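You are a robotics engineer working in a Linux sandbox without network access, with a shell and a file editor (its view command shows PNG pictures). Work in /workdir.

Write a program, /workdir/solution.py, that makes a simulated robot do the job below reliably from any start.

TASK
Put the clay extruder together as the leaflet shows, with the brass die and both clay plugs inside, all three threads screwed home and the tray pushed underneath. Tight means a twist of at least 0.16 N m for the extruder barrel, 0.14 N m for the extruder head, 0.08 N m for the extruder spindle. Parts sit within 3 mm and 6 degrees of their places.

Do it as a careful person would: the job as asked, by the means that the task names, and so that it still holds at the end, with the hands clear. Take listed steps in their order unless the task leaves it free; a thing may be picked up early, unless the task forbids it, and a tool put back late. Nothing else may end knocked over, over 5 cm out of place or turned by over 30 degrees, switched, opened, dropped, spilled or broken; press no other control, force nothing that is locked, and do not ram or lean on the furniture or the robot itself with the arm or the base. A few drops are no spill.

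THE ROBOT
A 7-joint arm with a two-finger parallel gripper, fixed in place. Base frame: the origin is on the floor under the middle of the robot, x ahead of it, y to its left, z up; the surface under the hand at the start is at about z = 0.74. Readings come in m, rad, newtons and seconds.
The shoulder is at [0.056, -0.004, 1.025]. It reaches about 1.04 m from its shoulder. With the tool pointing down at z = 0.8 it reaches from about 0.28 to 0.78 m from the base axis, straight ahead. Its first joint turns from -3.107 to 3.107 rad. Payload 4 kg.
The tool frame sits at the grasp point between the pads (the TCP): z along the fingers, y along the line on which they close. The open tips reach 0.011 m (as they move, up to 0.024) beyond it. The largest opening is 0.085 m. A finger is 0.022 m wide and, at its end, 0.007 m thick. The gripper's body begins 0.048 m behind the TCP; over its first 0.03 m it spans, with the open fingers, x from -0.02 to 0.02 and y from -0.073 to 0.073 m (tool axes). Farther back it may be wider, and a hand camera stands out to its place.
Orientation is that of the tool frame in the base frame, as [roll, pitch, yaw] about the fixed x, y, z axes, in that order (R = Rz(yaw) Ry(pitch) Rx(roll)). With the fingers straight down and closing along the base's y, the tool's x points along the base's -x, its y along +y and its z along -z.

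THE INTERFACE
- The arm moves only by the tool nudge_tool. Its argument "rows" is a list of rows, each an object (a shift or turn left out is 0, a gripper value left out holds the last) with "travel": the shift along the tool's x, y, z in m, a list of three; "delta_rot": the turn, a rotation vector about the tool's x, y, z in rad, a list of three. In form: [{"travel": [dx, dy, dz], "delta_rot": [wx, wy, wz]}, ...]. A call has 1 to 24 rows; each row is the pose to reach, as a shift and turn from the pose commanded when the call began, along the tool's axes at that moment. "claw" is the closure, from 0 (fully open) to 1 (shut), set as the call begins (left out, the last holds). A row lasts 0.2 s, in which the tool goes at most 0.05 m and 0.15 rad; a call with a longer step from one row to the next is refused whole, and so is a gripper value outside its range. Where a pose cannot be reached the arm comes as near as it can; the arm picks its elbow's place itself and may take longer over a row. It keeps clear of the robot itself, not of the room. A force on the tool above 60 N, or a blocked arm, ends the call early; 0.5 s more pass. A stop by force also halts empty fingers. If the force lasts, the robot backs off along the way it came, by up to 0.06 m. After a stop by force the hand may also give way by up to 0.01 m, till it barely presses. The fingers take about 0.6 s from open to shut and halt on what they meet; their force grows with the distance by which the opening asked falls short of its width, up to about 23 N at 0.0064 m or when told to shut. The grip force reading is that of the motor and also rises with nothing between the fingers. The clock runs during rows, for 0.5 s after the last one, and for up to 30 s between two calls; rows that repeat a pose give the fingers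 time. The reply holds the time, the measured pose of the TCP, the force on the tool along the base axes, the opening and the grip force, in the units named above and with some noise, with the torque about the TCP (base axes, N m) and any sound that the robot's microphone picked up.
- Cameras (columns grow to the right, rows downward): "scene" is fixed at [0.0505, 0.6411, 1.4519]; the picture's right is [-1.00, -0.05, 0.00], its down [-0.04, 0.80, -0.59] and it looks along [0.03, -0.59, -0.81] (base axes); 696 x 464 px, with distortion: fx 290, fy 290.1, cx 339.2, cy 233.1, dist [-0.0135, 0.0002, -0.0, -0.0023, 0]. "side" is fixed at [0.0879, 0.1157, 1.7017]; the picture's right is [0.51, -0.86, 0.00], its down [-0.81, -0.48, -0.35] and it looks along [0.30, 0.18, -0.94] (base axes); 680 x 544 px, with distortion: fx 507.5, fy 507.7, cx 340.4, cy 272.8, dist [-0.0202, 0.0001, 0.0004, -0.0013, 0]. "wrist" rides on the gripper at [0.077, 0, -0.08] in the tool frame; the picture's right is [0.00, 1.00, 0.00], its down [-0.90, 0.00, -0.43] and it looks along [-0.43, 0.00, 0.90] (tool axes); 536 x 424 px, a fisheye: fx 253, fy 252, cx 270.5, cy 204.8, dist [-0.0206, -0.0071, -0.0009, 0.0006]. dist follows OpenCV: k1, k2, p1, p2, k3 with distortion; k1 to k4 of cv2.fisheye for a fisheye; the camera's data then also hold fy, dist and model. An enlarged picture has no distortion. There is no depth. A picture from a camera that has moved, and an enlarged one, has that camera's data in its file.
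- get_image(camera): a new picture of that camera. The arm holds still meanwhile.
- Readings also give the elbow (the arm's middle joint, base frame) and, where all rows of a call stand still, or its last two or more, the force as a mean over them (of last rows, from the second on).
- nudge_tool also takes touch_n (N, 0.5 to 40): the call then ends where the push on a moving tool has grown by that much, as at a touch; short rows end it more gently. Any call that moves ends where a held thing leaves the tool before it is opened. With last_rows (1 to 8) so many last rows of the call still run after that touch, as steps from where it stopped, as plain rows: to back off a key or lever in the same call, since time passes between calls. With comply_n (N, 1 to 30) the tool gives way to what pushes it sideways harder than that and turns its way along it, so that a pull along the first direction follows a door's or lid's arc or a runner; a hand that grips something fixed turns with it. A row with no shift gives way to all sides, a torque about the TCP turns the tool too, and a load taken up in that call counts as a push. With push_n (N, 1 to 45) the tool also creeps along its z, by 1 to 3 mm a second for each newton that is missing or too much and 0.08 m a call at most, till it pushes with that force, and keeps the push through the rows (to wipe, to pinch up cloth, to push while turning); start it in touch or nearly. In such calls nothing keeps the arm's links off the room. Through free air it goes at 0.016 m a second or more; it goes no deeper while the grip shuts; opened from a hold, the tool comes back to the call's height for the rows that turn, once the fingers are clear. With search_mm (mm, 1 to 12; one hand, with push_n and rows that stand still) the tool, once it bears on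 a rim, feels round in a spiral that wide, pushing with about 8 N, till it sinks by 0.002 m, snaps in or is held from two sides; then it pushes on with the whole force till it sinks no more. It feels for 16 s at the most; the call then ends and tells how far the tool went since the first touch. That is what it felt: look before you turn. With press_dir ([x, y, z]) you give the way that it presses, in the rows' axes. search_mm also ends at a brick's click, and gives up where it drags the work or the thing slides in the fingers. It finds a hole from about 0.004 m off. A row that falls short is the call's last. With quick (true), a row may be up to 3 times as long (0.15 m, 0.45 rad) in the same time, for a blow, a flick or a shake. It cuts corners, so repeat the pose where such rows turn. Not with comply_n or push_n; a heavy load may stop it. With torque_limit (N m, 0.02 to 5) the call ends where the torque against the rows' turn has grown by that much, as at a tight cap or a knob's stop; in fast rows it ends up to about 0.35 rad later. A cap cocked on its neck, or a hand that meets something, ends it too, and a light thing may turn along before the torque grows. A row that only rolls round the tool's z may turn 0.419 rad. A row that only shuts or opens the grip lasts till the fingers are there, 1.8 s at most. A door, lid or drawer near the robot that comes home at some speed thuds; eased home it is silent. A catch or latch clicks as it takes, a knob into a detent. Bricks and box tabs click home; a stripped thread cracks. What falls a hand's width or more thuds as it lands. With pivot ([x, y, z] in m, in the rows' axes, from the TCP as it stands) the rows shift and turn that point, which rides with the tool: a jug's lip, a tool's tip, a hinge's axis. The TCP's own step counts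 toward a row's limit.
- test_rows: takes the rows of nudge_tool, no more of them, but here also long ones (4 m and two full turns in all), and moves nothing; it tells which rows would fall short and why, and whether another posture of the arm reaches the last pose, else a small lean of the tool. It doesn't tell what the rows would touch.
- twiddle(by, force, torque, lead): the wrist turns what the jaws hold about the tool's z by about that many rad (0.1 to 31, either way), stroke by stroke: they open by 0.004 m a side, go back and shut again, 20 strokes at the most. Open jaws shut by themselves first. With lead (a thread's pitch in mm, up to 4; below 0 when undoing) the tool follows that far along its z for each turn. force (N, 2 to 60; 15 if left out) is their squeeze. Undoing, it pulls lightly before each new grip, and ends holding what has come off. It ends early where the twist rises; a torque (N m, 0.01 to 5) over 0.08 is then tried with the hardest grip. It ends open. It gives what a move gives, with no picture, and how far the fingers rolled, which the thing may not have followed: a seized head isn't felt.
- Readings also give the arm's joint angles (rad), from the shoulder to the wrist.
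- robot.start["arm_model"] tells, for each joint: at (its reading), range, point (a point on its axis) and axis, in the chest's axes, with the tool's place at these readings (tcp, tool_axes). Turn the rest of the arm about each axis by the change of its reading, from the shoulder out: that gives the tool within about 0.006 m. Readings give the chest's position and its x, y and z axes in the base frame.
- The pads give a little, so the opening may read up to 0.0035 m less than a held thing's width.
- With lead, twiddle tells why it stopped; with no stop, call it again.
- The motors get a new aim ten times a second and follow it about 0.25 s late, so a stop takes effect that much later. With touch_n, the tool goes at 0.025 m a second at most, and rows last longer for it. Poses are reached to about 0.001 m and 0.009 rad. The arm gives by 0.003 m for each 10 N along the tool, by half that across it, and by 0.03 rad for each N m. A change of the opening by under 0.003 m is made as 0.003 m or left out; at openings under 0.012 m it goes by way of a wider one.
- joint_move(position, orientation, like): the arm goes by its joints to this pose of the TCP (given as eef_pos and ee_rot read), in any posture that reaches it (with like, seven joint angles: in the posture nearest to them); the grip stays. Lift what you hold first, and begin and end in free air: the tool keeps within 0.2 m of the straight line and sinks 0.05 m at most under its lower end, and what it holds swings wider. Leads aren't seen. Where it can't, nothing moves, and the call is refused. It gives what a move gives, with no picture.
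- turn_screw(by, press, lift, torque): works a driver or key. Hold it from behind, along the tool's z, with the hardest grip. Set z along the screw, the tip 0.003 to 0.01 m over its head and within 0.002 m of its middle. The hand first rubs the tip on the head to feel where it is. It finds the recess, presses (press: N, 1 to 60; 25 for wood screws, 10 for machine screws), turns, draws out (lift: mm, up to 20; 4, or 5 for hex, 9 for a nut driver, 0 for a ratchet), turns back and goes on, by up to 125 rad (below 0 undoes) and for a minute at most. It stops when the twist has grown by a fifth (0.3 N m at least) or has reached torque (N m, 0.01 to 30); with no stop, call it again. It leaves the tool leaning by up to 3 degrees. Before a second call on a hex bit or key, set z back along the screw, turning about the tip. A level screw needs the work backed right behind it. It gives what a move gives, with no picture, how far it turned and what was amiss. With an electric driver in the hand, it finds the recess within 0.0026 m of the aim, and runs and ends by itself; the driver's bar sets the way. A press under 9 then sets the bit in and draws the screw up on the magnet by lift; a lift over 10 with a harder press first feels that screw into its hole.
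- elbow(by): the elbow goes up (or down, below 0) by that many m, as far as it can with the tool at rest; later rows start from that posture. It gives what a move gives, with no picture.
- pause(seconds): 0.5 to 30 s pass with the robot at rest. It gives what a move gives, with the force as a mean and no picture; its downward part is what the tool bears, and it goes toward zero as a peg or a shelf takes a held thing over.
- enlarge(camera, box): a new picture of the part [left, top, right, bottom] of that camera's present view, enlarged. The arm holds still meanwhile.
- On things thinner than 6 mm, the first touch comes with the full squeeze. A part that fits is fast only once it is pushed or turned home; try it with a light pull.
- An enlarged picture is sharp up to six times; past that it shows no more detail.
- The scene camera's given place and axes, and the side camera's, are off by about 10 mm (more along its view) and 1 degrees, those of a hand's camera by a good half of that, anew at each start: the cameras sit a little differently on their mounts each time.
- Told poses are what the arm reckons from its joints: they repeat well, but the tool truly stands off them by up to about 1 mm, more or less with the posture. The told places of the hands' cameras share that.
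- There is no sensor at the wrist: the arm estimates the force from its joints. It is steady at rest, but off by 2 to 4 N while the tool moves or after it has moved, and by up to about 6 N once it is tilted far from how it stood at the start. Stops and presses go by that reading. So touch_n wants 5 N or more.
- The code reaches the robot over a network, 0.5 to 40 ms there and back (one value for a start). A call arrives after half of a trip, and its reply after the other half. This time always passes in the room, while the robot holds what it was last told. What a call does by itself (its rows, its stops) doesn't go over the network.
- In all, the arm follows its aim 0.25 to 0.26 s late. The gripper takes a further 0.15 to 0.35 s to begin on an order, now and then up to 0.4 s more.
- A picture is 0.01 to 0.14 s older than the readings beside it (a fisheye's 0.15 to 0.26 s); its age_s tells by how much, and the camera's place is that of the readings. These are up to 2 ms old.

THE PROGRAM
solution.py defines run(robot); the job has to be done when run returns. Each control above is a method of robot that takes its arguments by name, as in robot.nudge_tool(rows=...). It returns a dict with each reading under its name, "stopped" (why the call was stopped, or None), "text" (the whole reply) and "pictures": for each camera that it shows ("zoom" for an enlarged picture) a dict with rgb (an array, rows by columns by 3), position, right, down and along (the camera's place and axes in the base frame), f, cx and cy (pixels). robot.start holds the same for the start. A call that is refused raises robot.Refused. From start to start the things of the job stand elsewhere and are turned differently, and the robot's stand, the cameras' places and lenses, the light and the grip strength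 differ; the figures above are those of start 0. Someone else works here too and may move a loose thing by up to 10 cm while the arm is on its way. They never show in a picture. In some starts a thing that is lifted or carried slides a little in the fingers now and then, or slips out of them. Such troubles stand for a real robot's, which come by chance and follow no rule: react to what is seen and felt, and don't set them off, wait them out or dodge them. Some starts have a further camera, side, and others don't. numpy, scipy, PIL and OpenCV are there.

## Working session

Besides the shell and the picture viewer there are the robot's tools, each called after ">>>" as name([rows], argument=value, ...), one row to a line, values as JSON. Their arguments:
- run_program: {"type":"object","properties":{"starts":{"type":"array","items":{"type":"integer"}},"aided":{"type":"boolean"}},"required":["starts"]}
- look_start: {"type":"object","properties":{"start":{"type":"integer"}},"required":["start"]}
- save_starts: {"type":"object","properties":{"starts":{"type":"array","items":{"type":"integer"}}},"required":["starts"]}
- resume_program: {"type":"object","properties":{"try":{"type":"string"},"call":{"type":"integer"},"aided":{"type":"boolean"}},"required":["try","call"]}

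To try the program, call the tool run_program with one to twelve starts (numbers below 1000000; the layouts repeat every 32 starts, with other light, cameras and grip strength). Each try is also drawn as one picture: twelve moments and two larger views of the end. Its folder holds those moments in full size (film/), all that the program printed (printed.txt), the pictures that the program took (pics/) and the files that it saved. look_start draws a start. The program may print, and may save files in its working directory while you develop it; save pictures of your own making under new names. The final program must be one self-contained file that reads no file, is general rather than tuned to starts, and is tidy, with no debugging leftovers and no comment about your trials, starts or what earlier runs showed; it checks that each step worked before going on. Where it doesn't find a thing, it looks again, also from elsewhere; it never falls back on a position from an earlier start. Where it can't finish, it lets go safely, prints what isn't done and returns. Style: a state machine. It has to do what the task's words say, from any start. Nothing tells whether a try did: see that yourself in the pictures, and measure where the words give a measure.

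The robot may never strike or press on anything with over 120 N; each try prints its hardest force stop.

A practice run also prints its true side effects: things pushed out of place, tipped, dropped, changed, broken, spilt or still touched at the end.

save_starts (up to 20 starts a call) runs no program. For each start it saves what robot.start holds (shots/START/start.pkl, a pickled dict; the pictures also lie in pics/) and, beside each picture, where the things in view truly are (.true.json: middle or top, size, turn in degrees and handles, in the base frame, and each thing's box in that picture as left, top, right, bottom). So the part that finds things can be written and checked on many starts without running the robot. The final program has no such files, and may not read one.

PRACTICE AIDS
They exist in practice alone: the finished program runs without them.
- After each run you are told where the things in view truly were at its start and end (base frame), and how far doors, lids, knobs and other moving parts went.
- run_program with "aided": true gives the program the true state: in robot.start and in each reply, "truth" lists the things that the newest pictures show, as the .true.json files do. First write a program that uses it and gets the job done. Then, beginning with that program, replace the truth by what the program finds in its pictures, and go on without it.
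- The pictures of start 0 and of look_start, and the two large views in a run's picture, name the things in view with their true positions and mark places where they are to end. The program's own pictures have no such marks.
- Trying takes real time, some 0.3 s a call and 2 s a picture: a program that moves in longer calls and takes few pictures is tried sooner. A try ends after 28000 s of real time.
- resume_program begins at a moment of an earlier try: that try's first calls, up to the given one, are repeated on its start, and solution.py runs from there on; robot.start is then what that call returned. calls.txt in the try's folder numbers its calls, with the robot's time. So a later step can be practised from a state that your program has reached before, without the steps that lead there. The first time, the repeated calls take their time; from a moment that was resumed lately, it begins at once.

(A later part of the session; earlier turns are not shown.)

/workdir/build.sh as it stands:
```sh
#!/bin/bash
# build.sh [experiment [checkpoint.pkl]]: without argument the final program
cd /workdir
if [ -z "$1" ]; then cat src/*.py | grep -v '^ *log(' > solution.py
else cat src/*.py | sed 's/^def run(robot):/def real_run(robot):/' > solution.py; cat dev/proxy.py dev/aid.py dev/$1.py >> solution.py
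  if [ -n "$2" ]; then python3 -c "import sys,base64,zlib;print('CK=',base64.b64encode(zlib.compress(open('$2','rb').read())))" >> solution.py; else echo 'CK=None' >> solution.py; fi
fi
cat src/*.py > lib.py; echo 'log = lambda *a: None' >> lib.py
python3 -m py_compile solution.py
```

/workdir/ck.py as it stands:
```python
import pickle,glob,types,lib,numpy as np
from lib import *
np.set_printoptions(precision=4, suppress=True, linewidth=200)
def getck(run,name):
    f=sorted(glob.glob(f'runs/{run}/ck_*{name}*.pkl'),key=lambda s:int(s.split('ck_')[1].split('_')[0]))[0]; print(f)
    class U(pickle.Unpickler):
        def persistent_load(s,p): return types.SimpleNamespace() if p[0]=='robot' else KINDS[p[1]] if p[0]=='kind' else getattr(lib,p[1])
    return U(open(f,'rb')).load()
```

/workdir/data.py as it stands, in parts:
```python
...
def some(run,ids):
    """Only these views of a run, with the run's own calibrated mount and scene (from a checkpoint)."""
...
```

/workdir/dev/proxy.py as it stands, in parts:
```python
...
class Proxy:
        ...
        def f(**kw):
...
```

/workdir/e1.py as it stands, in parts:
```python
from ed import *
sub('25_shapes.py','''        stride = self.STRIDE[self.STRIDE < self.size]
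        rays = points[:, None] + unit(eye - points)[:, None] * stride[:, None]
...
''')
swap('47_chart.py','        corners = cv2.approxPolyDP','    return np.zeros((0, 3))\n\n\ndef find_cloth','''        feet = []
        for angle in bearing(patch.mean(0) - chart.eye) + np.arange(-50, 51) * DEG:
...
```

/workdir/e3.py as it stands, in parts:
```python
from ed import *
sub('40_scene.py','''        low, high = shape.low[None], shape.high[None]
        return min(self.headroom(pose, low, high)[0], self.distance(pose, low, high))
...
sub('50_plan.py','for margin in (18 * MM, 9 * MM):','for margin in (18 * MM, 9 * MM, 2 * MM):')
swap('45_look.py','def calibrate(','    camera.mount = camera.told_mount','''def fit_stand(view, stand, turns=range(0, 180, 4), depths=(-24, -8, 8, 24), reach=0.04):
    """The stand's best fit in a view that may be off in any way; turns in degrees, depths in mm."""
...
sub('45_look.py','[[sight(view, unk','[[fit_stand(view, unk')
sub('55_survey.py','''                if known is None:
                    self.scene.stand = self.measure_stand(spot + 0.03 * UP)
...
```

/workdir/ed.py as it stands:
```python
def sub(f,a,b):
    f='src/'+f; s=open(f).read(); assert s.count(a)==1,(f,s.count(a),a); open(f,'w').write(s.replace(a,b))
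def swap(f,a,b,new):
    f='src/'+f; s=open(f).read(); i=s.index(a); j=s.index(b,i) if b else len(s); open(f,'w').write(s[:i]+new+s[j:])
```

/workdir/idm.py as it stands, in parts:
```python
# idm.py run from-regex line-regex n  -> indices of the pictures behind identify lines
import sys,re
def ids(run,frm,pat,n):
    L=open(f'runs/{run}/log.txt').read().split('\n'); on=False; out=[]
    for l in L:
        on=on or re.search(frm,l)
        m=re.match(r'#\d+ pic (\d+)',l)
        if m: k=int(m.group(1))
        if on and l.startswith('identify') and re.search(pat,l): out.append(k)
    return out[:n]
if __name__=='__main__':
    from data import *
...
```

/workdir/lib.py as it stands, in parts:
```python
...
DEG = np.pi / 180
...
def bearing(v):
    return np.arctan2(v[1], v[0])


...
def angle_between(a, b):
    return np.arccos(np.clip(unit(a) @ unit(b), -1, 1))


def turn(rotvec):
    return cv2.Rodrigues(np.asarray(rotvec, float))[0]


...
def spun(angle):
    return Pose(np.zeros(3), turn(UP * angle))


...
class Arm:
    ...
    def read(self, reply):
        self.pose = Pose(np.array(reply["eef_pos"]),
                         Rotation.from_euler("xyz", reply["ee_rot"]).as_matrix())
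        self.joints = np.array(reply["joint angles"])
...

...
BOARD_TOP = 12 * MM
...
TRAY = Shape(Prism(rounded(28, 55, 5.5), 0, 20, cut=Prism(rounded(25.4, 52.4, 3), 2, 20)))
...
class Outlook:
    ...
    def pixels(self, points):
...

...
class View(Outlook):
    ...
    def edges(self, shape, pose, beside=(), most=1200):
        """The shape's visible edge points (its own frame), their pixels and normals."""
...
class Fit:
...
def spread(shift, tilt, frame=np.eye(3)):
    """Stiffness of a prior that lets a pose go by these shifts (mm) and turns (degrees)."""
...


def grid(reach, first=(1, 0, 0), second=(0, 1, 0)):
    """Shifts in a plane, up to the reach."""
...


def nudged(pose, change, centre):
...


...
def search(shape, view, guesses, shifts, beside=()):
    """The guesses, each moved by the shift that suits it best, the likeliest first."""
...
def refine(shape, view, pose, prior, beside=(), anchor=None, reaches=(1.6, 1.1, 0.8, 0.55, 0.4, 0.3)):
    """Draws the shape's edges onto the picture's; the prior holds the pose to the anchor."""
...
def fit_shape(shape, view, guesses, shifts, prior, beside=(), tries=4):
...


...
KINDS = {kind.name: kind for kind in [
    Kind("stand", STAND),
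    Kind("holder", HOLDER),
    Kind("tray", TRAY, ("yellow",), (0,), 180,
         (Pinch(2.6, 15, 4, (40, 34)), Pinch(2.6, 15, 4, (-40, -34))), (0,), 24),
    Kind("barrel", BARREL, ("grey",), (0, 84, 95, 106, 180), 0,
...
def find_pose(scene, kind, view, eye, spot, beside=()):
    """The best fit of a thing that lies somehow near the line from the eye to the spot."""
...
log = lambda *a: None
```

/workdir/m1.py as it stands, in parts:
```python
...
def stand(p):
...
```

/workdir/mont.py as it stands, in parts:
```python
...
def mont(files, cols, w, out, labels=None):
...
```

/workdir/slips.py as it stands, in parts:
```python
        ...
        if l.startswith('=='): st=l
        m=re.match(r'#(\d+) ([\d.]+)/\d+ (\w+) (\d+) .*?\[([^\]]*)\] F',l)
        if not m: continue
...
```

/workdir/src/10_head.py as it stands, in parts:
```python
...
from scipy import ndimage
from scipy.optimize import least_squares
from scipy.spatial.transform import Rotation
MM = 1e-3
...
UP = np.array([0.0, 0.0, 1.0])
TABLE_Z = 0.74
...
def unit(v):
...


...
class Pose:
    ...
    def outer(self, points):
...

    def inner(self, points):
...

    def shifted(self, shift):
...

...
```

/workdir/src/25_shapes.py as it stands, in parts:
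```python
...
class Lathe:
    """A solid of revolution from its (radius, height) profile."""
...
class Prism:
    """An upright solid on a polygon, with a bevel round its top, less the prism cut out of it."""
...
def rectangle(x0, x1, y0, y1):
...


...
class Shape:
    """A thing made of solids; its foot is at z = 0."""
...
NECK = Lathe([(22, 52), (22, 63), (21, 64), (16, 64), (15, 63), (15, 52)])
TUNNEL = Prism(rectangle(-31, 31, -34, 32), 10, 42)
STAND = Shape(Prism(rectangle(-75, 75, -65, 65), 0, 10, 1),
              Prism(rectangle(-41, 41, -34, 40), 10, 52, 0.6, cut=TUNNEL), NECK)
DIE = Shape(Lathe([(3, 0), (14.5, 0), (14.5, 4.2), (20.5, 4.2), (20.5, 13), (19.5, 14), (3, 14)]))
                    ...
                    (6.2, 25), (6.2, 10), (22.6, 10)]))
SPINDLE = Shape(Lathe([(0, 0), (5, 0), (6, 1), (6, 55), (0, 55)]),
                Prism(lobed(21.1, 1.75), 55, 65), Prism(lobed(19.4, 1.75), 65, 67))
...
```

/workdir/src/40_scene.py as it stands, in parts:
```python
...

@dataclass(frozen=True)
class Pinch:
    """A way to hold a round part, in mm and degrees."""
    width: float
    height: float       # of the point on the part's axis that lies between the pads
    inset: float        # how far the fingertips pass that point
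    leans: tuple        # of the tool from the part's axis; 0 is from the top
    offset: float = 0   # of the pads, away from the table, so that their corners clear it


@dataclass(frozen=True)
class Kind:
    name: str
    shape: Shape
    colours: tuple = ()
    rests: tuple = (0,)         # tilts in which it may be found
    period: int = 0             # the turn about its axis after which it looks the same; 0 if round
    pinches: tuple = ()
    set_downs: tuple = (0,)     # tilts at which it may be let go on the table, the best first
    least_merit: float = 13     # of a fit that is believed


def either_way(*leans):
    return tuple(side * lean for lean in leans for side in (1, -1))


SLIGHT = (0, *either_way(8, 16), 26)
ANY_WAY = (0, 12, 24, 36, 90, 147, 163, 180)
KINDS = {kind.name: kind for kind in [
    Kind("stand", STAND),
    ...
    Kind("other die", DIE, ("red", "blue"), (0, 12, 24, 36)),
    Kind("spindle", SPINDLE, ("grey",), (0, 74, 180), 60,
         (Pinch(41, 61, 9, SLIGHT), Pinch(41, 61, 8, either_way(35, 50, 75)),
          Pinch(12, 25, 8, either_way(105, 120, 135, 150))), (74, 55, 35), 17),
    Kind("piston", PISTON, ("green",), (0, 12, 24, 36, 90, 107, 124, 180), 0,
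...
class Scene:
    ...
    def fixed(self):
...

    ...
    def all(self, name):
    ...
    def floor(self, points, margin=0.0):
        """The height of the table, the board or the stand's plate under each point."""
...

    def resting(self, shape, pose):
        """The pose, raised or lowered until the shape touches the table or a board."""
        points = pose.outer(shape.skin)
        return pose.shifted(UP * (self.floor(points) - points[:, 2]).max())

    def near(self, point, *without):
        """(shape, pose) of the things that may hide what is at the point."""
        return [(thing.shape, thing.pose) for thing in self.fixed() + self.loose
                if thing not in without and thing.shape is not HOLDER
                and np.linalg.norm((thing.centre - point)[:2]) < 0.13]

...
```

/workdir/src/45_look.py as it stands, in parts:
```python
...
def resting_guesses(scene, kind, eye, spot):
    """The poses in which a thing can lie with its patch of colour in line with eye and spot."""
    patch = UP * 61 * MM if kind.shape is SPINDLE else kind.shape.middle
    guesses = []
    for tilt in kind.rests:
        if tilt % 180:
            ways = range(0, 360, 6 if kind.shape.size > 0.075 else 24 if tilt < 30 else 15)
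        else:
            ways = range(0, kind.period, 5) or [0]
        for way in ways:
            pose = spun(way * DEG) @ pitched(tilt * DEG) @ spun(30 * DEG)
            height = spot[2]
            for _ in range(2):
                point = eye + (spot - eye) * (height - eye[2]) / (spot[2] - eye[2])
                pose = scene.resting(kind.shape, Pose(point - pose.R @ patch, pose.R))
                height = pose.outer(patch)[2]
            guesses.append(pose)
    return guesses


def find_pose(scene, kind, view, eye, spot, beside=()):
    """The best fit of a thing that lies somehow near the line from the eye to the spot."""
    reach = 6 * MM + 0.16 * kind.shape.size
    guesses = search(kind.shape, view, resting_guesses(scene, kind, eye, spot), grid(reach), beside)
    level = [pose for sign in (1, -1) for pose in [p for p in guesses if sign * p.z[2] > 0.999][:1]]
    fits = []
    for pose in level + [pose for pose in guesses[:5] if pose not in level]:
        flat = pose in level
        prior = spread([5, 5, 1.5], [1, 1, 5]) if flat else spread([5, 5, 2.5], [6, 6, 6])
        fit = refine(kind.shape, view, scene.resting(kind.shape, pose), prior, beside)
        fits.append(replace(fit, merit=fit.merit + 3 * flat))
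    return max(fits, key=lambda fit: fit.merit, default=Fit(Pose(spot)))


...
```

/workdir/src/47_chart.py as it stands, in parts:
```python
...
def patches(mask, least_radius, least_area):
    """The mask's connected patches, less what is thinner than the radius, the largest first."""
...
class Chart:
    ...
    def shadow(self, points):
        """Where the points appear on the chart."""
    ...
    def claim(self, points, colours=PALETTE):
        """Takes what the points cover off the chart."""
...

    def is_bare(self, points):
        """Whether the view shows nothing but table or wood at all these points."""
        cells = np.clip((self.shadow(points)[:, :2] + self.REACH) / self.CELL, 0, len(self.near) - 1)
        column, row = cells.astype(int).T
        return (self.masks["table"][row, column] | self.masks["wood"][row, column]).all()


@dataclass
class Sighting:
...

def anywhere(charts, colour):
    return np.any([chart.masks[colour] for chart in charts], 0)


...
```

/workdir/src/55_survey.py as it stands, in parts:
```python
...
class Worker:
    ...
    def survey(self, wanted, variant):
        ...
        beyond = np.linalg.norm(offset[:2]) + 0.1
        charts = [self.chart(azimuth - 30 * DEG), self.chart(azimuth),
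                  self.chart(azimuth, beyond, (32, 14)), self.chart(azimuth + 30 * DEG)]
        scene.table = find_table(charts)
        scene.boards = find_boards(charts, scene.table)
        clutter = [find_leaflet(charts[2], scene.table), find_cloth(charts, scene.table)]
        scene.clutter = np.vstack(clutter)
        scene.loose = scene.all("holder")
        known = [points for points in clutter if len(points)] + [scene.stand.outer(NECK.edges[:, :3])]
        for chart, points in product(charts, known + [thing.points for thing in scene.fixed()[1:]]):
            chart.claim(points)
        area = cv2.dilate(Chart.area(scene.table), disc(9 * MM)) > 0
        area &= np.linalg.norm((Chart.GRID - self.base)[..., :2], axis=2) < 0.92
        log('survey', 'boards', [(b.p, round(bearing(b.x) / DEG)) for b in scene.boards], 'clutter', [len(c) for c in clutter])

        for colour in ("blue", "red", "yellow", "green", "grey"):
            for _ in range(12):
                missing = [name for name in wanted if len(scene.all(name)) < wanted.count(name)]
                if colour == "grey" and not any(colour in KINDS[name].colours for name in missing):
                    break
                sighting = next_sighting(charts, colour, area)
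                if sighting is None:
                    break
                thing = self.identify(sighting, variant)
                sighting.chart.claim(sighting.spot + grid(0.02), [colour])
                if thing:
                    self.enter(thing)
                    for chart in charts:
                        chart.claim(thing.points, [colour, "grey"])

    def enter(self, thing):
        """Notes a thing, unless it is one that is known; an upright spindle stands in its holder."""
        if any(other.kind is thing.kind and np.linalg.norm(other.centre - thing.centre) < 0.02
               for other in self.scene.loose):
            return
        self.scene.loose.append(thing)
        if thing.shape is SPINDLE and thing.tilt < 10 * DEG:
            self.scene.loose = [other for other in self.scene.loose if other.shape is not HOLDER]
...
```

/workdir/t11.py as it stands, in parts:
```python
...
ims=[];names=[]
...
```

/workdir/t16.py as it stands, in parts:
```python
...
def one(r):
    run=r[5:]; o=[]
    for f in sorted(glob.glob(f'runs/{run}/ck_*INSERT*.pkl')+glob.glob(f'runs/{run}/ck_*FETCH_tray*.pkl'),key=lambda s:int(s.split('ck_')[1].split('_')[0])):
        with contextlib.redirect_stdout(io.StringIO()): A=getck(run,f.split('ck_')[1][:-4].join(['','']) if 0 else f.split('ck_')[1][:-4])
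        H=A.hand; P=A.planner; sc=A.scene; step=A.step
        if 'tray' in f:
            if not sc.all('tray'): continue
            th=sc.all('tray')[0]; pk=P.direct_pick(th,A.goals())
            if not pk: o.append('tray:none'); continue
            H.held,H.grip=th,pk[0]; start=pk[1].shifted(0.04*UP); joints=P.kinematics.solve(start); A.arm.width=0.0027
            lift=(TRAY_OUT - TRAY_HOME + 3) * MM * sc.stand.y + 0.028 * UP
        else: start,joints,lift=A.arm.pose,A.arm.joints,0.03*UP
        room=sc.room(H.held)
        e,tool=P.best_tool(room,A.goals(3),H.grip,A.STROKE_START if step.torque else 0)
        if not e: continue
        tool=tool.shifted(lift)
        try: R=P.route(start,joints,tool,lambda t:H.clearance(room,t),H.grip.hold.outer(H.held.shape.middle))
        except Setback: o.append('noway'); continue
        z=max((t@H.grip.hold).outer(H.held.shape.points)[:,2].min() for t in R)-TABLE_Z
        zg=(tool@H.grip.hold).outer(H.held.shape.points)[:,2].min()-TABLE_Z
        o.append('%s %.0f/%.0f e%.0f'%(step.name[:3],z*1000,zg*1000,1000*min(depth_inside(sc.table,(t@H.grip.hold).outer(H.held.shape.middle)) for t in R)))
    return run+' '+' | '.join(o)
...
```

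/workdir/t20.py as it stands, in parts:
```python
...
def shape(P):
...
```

View /workdir/v/a.png

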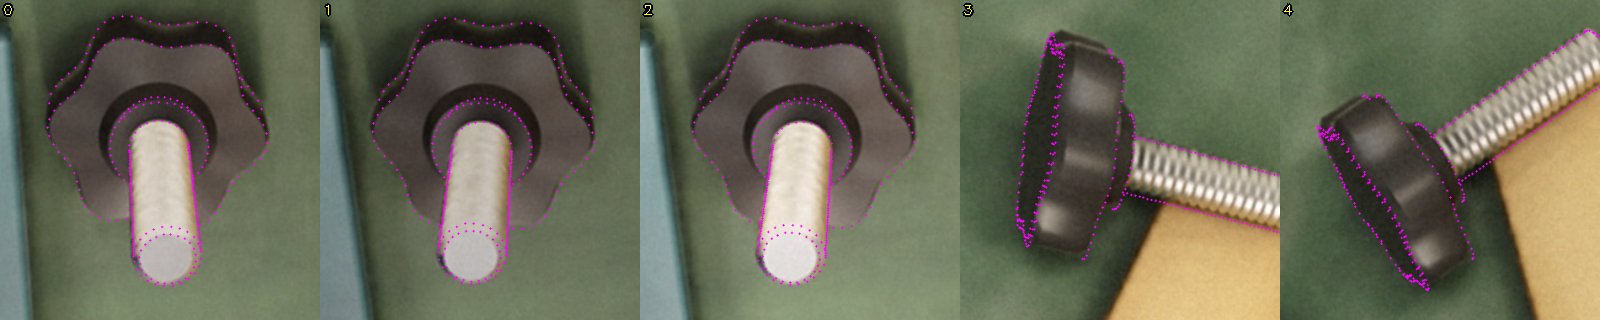

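```bash
cd /workdir && cp -r src src_025 && python3 - <<'E'
from ed import *
sub('25_shapes.py',"""SPINDLE = Shape(Lathe([(0, 0), (5, 0), (6, 1), (6, 55), (0, 55)]),""",
"""SPINDLE = Shape(Lathe([(0, 0), (5, 0), (6, 1), (6, 48.5), (10, 48.5), (12, 55), (0, 55)]),""")
sub('25_shapes.py',"""STAND = Shape(Prism(rectangle(-75, 75, -65, 65), 0, 10, 1),
              Prism(rectangle(-41, 41, -34, 40), 10, 52, 0.6, cut=TUNNEL), NECK)""",
"""BLOCK = Prism(rectangle(-41, 41, -34, 40), 10, 52, 0.6, cut=TUNNEL)
STAND = Shape(Prism(rectangle(-75, 75, -65, 65), 0, 10, 1), BLOCK, NECK)""")
sub('10_head.py',"import least_squares","import least_squares, linprog")
sub('40_scene.py','''Kind("spindle", SPINDLE, ("grey",), (0, 74, 180), 60,''','''Kind("spindle", SPINDLE, ("grey",), (0, 62, 74, 87, 180), 60,''')
sub('40_scene.py',"(74, 55, 35), 17)","(74, 55, 35, 90), 17)")
swap('40_scene.py','    def resting(self, shape, pose):','    def near(self, point','''    def ground(self, shape, pose):
        """The shape's points and the height of what is under each; a die may lie on the stand's roof."""
        points = pose.outer(shape.skin)
        if shape is DIE and not self.stack:
            if np.abs(self.stand.inner(pose.outer(shape.middle))[:2] - [0, 3 * MM]).max() < 44 * MM:
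                radii = np.linalg.norm((points - self.stand.p)[:, :2], axis=1)
                return points, TABLE_Z + np.where(abs(radii - 18.5 * MM) < 2.5 * MM, STAND.height, BLOCK.high)
        return points, self.floor(points)

    def resting(self, shape, pose):
        """The pose, raised or lowered until the shape touches the ground."""
        points, ground = self.ground(shape, pose)
        return pose.shifted(UP * (ground - points[:, 2]).max())

    def tipped(self, shape, pose):
        """The pose, tipped a little so that the shape's middle sinks as low as the ground lets it."""
        (points, ground), centre = self.ground(shape, pose), pose.outer(shape.middle)
        x, y, _ = (points - centre).T
        _, *tilt = linprog([1, 0, 0], np.column_stack([-np.ones_like(x), -y, x]), points[:, 2] - ground,
                           bounds=[(None, None), (-0.25, 0.25), (-0.25, 0.25)]).x
        return self.resting(shape, nudged(pose, np.r_[0, 0, 0, tilt, 0], centre))

''')
sub('45_look.py',"""            height = spot[2]
            for _ in range(2):""","""            height = TABLE_Z + STAND.height if kind.shape is DIE else spot[2]
            for _ in range(3):""")
swap('45_look.py','    fits = []\n    for pose in level','    return max(fits, key=lambda fit: fit.merit, default=Fit(Pose(spot)))','''    tipped = [scene.tipped(kind.shape, pose) for pose in level]
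    tilted = [pose for pose in guesses[:5] + tipped if abs(pose.z[2]) <= 0.999]
    fits = []
    for pose in level + tilted:
        flat = pose in level
        prior = spread([5, 5, 1.5], [1, 1, 5]) if flat else spread([5, 5, 2.5], [6, 6, 6])
        fit = refine(kind.shape, view, scene.resting(kind.shape, pose), prior, beside)
        fits.append(replace(fit, merit=fit.merit + 3 * flat))
''')
# charting
swap('47_chart.py','    def is_bare(self, points):','@dataclass\nclass Sighting','''    def is_bare(self, points):
        """Whether the view shows nothing but table, wood or the stand's paint at each point."""
        cells = np.clip((self.shadow(points)[:, :2] + self.REACH) / self.CELL, 0, len(self.near) - 1)
        column, row = cells.astype(int).T
        return np.any([self.masks[colour][row, column] for colour in ("table", "wood", "teal")], 0)


''')
swap('47_chart.py','@dataclass\nclass Sighting','def anywhere(','''@dataclass
class Sighting:
    """A patch of colour that may be a part."""
    colour: str
    chart: Chart
    patch: np.ndarray

    spot = property(lambda self: self.patch.mean(0))

    def is_glare(self, charts):
        """Whether other views show that there is nothing in most of the patch's place."""
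        cells = self.patch[::len(self.patch) // 40 + 1, None]
        rays = cells + np.linspace(0, 0.07, 8)[:, None] * unit(self.chart.eye - cells)
        bare = [chart.is_bare(rays.reshape(-1, 3)).reshape(len(rays), -1).all(1) for chart in charts]
        return np.any(bare, 0).mean() > 0.5


def next_sighting(charts, colour, area):
    """The patch of that colour in the area that is likeliest to be a part, or None."""
    rated = []
    for radius, chart in product((12 * MM, 3 * MM), charts):
        for patch in patches(chart.masks[colour] & area & (chart.near < 0.45), radius, 4e-4):
            sighting = Sighting(colour, chart, patch)
            distance = np.linalg.norm((sighting.spot - chart.eye)[:2])
            rated.append(((sighting.is_glare(charts), -radius, distance), sighting))
    return min(rated, key=lambda entry: entry[0])[1] if rated else None


''')
sub('55_survey.py',"""        known = [points for points in clutter if len(points)] + [scene.stand.outer(NECK.edges[:, :3])]
        for chart, points in product(charts, known + [thing.points for thing in scene.fixed()[1:]]):
            chart.claim(points)
""","""        for chart in charts:
            chart.claim(scene.stand.outer(NECK.edges[:, :3]), ["grey"])
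            for points in filter(len, clutter + [thing.points for thing in scene.fixed()[1:]]):
                chart.claim(points)
""")
sub('55_survey.py',"for _ in range(12):","for _ in range(16):")
sub('55_survey.py',"""                sighting.chart.claim(sighting.spot + grid(0.02), [colour])
                if thing:
                    self.enter(thing)
                    for chart in charts:
                        chart.claim(thing.points, [colour, "grey"])

    def enter(self, thing):
        \"\"\"Notes a thing, unless it is one that is known; an upright spindle stands in its holder.\"\"\"
        if any(other.kind is thing.kind and np.linalg.norm(other.centre - thing.centre) < 0.02
               for other in self.scene.loose):
            return
        self.scene.loose.append(thing)
""","""                sighting.chart.claim(sighting.spot + grid(0.02), [colour])
                if thing is None or any(np.linalg.norm(other.centre - thing.centre) < 0.02
                                        for other in scene.all(thing.name)):
                    sighting.chart.claim(sighting.patch, [colour])
                    continue
                self.enter(thing)
                for chart in charts:
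                    chart.claim(thing.points, [colour, "grey"])

    def enter(self, thing):
        \"\"\"Notes a thing; an upright spindle stands in its holder.\"\"\"
        self.scene.loose.append(thing)
""")
E
./build.sh slip; cat ed.py; sed -n '/def resting_guesses/,/def fit_stand/p' src/45_look.py
```

```text
def sub(f,a,b):
    f='src/'+f; s=open(f).read(); assert s.count(a)==1,(f,s.count(a),a); open(f,'w').write(s.replace(a,b))
def swap(f,a,b,new):
    f='src/'+f; s=open(f).read(); i=s.index(a); j=s.index(b,i) if b else len(s); open(f,'w').write(s[:i]+new+s[j:])
def resting_guesses(scene, kind, eye, spot):
    """The poses in which a thing can lie with its patch of colour in line with eye and spot."""
    patch = UP * 61 * MM if kind.shape is SPINDLE else kind.shape.middle
    guesses = []
    for tilt in kind.rests:
        if tilt % 180:
            ways = range(0, 360, 6 if kind.shape.size > 0.075 else 24 if tilt < 30 else 15)
        else:
            ways = range(0, kind.period, 5) or [0]
        for way in ways:
            pose = spun(way * DEG) @ pitched(tilt * DEG) @ spun(30 * DEG)
            height = TABLE_Z + STAND.height if kind.shape is DIE else spot[2]
            for _ in range(3):
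                point = eye + (spot - eye) * (height - eye[2]) / (spot[2] - eye[2])
                pose = scene.resting(kind.shape, Pose(point - pose.R @ patch, pose.R))
                height = pose.outer(patch)[2]
            guesses.append(pose)
    return guesses


def find_pose(scene, kind, view, eye, spot, beside=()):
    """The best fit of a thing that lies somehow near the line from the eye to the spot."""
    reach = 6 * MM + 0.16 * kind.shape.size
    guesses = search(kind.shape, view, resting_guesses(scene, kind, eye, spot), grid(reach), beside)
    level = [pose for sign in (1, -1) for pose in [p for p in guesses if sign * p.z[2] > 0.999][:1]]
    tipped = [scene.tipped(kind.shape, pose) for pose in level]
    tilted = [pose for pose in guesses[:5] + tipped if abs(pose.z[2]) <= 0.999]
    fits = []
    for pose in level + tilted:
        flat = pose in level
        prior = spread([5, 5, 1.5], [1, 1, 5]) if flat else spread([5, 5, 2.5], [6, 6, 6])
        fit = refine(kind.shape, view, scene.resting(kind.shape, pose), prior, beside)
        fits.append(replace(fit, merit=fit.merit + 3 * flat))
    return max(fits, key=lambda fit: fit.merit, default=Fit(Pose(spot)))


def fit_stand(view, stand, turns=range(0, 180, 4), depths=(-24, -8, 8, 24), reach=0.04):
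```

```bash
cd /workdir && cat > rp.py <<'E'
# rp.py run from-regex line-regex n : replays identify with the present code
import sys,re,glob,io,contextlib,time
from ck import *
from data import some
def replay(run,frm,pat,n):
    L=open(f'runs/{run}/log.txt').read().split('\n'); on=False; jobs=[]; wides=[]
    for l in L:
        on=on or re.search(frm,l)
        m=re.match(r'#(\d+) pic (\d+)',l)
        if m:
            k=int(m.group(2)); call=int(m.group(1))
            if 'box' not in l: wides.append(k)
        if on and l.startswith('identify') and re.search(pat,l): jobs.append((k,call,wides[-4:],l))
    jobs=jobs[:n]
    cam,V=some(run,{k for j in jobs for k in [j[0],*j[2]]})
    cks=sorted(int(f.split('ck_')[1].split('_')[0]) for f in glob.glob(f'runs/{run}/ck_*FETCH*'))
    for k,call,ws,l in jobs:
        with contextlib.redirect_stdout(io.StringIO()): A=getck(run,'%d_FETCH'%min(c for c in cks if c>=call))
        cam.mount=A.hand.camera.mount; sc=A.scene; sc.loose=[]
        colour=l.split()[1]; spot=np.r_[[float(x) for x in re.search(r'\[([^\]]*)\]',l).group(1).split()],TABLE_Z+BOARD_TOP]
        kinds=[kd for kd in KINDS.values() if colour in kd.colours]
        point=V[k].eye.p  # the chart's eye is the one that puts the spot nearest the close-up's middle
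        def off(e):
            p=spot+unit(e-spot)*(0.03 if colour=='grey' else 0.01); return np.linalg.norm(V[k].pixels(p)-np.array(V[k].rgb.shape[1::-1])/2)
        eye=min((V[w].eye.p for w in ws),key=off); t=time.time()
        fit,kd=max([(find_pose(sc,kd,V[k],eye,spot,sc.near(spot)),kd) for kd in kinds],key=lambda e:e[0].merit)
        old=max(re.findall(r"\('([a-z ]+)', (?:np.float64\()?([\d.]+)\)?, (-?\d+)\)",l),key=lambda e:int(e[2]))
        yield run[-3:],k,old,re.search(r'T (\d+)',l).group(1),kd.name,round(fit.support,2),round(fit.merit),round(angle_between(fit.pose.z,UP)/DEG),np.round(fit.pose.outer(kd.shape.middle),3),round(time.time()-t,1)
if __name__=='__main__':
    for spec in sys.argv[1:]:
        run,frm,pat,n=spec.split(':')
        for r in replay(run,frm,pat,int(n)): print(*r)
E
nproc; for s in '026_start383:INJECT:yellow .0.[45]:6' '026_start388:INJECT:yellow .0.[45]:6' '026_start377:INJECT spindle:grey:5' '026_start387:INJECT spindle:grey:3' '026_start378:left the tool:yellow:5'; do python3 rp.py "$s"; done
```

```text
2
383 34 ('tray', '0.49', '23') 5 die 0.86 64 16 [0.487 0.507 0.803] 0.8
383 35 ('die', '0.49', '8') 32 die 0.19 -22 90 [0.463 0.522 0.77 ] 0.7
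383 37 ('die', '0.21', '-14') 93 die 0.33 2 89 [0.458 0.534 0.771] 0.7
383 38 ('die', '0.39', '4') 88 die 0.84 75 16 [0.486 0.508 0.802] 0.7
383 52 ('die', '0.42', '3') 3 die 0.9 82 16 [0.487 0.508 0.803] 0.7
383 53 ('die', '0.44', '7') 0 die 0.91 85 17 [0.487 0.507 0.803] 0.7
388 89 ('die', '0.09', '-36') 0 die 0.2 -33 14 [0.425 0.566 0.756] 0.8
388 90 ('die', '0.21', '-2') 36 die 0.66 47 90 [0.446 0.509 0.81 ] 0.7
388 113 ('die', '0.14', '-43') 12 die 0.15 -39 12 [0.429 0.566 0.757] 0.8
388 114 ('tray', '0.4', '1') 7 die 0.35 11 90 [0.443 0.505 0.812] 0.7
388 137 ('die', '0.2', '-16') 90 die 0.65 51 90 [0.447 0.51  0.811] 0.7
388 138 ('die', '0.19', '-2') 0 die 0.78 52 90 [0.445 0.51  0.812] 0.7
377 116 ('spindle', '0.38', '-7') 75 spindle 0.47 28 86 [0.7   0.341 0.761] 2.2
377 117 ('plug', '0.33', '-4') 75 spindle 0.46 22 86 [0.702 0.341 0.76 ] 2.1
377 118 ('plug', '0.23', '-12') 74 spindle 0.43 23 86 [0.701 0.341 0.76 ] 2.2
377 119 ('plug', '0.35', '0') 71 plug 0.34 0 71 [0.713 0.337 0.77 ] 2.1
377 120 ('plug', '0.38', '0') 70 plug 0.39 0 71 [0.706 0.34  0.771] 2.3
387 104 ('spindle', '0.46', '17') 180 spindle 0.55 30 179 [0.545 0.313 0.773] 3.1
387 105 ('spindle', '0.52', '19') 179 spindle 0.53 33 179 [0.545 0.312 0.772] 3.2
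387 117 ('spindle', '0.52', '20') 180 spindle 0.56 33 179 [0.545 0.314 0.773] 3.2
378 181 ('tray', '0.42', '14') 0 tray 0.52 45 9 [0.653 0.033 0.757] 0.7
378 182 ('die', '0.18', '-18') 94 die 0.17 -17 94 [0.628 0.066 0.773] 0.7
378 183 ('tray', '0.33', '-22') 1 tray 0.39 -2 6 [0.664 0.021 0.756] 0.7
378 184 ('tray', '0.37', '-9') 0 tray 0.54 40 14 [0.654 0.033 0.756] 0.7
378 185 ('die', '0.16', '-21') 88 die 0.14 -21 94 [0.63  0.064 0.773] 0.7
```

```bash
cd /workdir && python3 - <<'E'
from ed import *
sub('45_look.py',"""    tipped = [scene.tipped(kind.shape, pose) for pose in level]
    tilted = [pose for pose in guesses[:5] + tipped if abs(pose.z[2]) <= 0.999]
    fits = []
    for pose in level + tilted:
""","""    tipped = [scene.tipped(kind.shape, pose @ spun(angle * DEG)) for pose in level for angle in (-4, 0, 4)]
    tilted = guesses[:5] + (search(kind.shape, view, tipped, grid(6 * MM), beside)[:2] if level else [])
    fits = []
    for pose in level + [pose for pose in tilted if abs(pose.z[2]) <= 0.999]:
""")
E
./build.sh slip; python3 rp.py '026_start378:left the tool:yellow .0.6[45]:8'; grep -n "^take tray\|^hold tray" runs/026_start378/log.txt | cut -c1-200
(for s in 364 368 373 376; do python3 rp.py "025_start$s:.:.:12"; done > v/r1.txt &  for s in 366 371 374 369; do python3 rp.py "025_start$s:.:.:12"; done > v/r2.txt; wait)
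cat v/r1.txt v/r2.txt | python3 -c "
import sys,re
for l in sys.stdin:
    m=re.match(r\"(\d+) (\d+) \('(.*)', '(.*)', '(.*)'\) (\d+) (.*) ([\d.]+) (-?\d+) (\d+) \[\",l)
    if m.group(3)!=m.group(7) or abs(int(m.group(5))-int(m.group(9)))>9 or abs(int(m.group(6))-int(m.group(10)))>3: print(l,end='')
"; cat v/r1.txt v/r2.txt | wc -l
```

```text
378 181 ('tray', '0.42', '14') 0 tray 0.52 46 9 [0.653 0.033 0.757] 0.7
378 184 ('tray', '0.37', '-9') 0 tray 0.52 44 9 [0.654 0.033 0.758] 0.7
378 186 ('tray', '0.43', '13') 0 tray 0.51 43 9 [0.654 0.032 0.758] 0.7
378 206 ('tray', '0.38', '-4') 1 tray 0.49 38 7 [0.654 0.033 0.759] 0.7
378 209 ('tray', '0.37', '-8') 1 tray 0.48 33 9 [0.653 0.033 0.758] 0.8
378 210 ('tray', '0.37', '-7') 1 tray 0.49 36 11 [0.653 0.033 0.758] 0.8
378 235 ('tray', '0.4', '5') 1 tray 0.58 75 10 [0.652 0.033 0.758] 0.7
378 259 ('tray', '0.43', '14') 0 tray 0.44 18 0 [0.654 0.032 0.763] 0.7
790:take tray lean 40 0.7 [-0.0188 -0.3768  0.7419] tilt 0.2 1.2
796:hold tray 0.76 97 0.76 98 [ 0.4  0.4 -0.4  0.7  1.5  0.6] [ 0.1  0.5 -0.1  0.6  1.8  0.5]
1625:take tray lean 40 0.48 [-4.4123  1.7516  0.2024] tilt 2.5 5.1
1631:hold tray 0.57 44 0.69 80 [ 0.5 -0.4  0.7  0.6  0.2  0.5] [ 2.6 -0.5  2.2  0.8  0.2  0.7]
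1638:hold tray 0.65 64 0.79 123 [-1.5 -0.7 -0.5 -0.4  0.5 -0.3] [-2.7 -0.8  2.1  0.  -8.7 -0.2]
1644:hold tray 0.71 97 0.77 126 [-0.3 -0.4  1.2 -0.4  0.5 -0.4] [ 0.1 -0.3  0.6 -0.7 -0.6 -0.9]
373 15 ('tray', '0.65', '104') 1 tray 0.67 116 1 [0.799 0.241 0.763] 0.7
369 15 ('tray', '0.39', '3') 0 die 0.16 -20 88 [0.634 0.144 0.772] 0.7
369 16 ('tray', '0.36', '-5') 0 die 0.22 -17 92 [0.708 0.163 0.773] 0.7
369 17 ('tray', '0.58', '56') 1 tray 0.45 24 1 [0.666 0.168 0.762] 0.7
95
```

```bash
cd /workdir && cat src_025/*.py > lib.py && echo 'log = lambda *a: None' >> lib.py && python3 rp.py '025_start369:.:yellow:4' '026_start378:left the tool:yellow .0.6[45]:2'; ./build.sh slip; cat > t3.py <<'E'
from ck import *
from data import some
from mont import mont
A=getck('026_start378','FETCH_tray'); cam,V=some('026_start378',[181,235]); cam.mount=A.hand.camera.mount; ims=[]
for k in (181,235):
    v=V[k]; c=np.array([.653,.033,.757]); best=None
    G=[]
    for yaw in range(30,60,2):
      for t in (-14,-11,-8,8,11,14):
        p=spun(yaw*DEG)@Pose(np.zeros(3),turn([t*DEG,0,0])); G.append(A.scene.resting(TRAY,p.shifted(c-p.outer(TRAY.middle))))
    f=fit_shape(TRAY,v,G,grid(8*MM),spread([5,5,2.5],[6,6,6]),tries=8); print(f.support,f.merit,f.pose.outer(TRAY.middle),f.pose.z,bearing(f.pose.x)/DEG)
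    p=A.scene.resting(TRAY,Pose(np.array([.653,.033,.75]))@spun(bearing(f.pose.x))); print(A.scene.tipped(TRAY,p).z)
    im=v.rgb[:,:,::-1].copy(); _,px,_=v.edges(TRAY,f.pose)
    for q in px: cv2.circle(im,tuple(np.round(q).astype(int).tolist()),1,(255,0,255),-1)
    ims.append(im)
mont(ims,2,536,'v/a.png')
E
python3 t3.py
```

```text
369 14 ('die', '0.87', '69') 0 die 0.87 68 0 [0.281 0.541 0.759] 0.7
369 15 ('tray', '0.39', '3') 0 die 0.16 -20 88 [0.634 0.144 0.772] 0.7
369 16 ('tray', '0.36', '-5') 0 die 0.22 -17 92 [0.708 0.163 0.773] 0.7
369 17 ('tray', '0.58', '56') 1 tray 0.45 24 1 [0.666 0.168 0.762] 0.7
378 181 ('tray', '0.42', '14') 0 tray 0.42 12 0 [0.654 0.032 0.761] 0.7
378 184 ('tray', '0.37', '-9') 0 tray 0.39 1 0 [0.654 0.032 0.761] 0.7
runs/026_start378/ck_515_FETCH_tray.pkl
0.5213412505872699 44.39596203824764 [0.6529 0.0328 0.7569] [ 0.1181 -0.1096  0.9869] 46.06360292815221
[ 0.1157 -0.117   0.9864]
0.5751244334213762 76.41580015455492 [0.6523 0.0325 0.758 ] [ 0.1454 -0.103   0.984 ] 46.28109121620439
[ 0.1162 -0.1166  0.9864]
```

```bash
cd /workdir
./build.sh && awk 'length>110{print FNR": "length}' solution.py; ./build.sh slip
```

```text
(no output)
```

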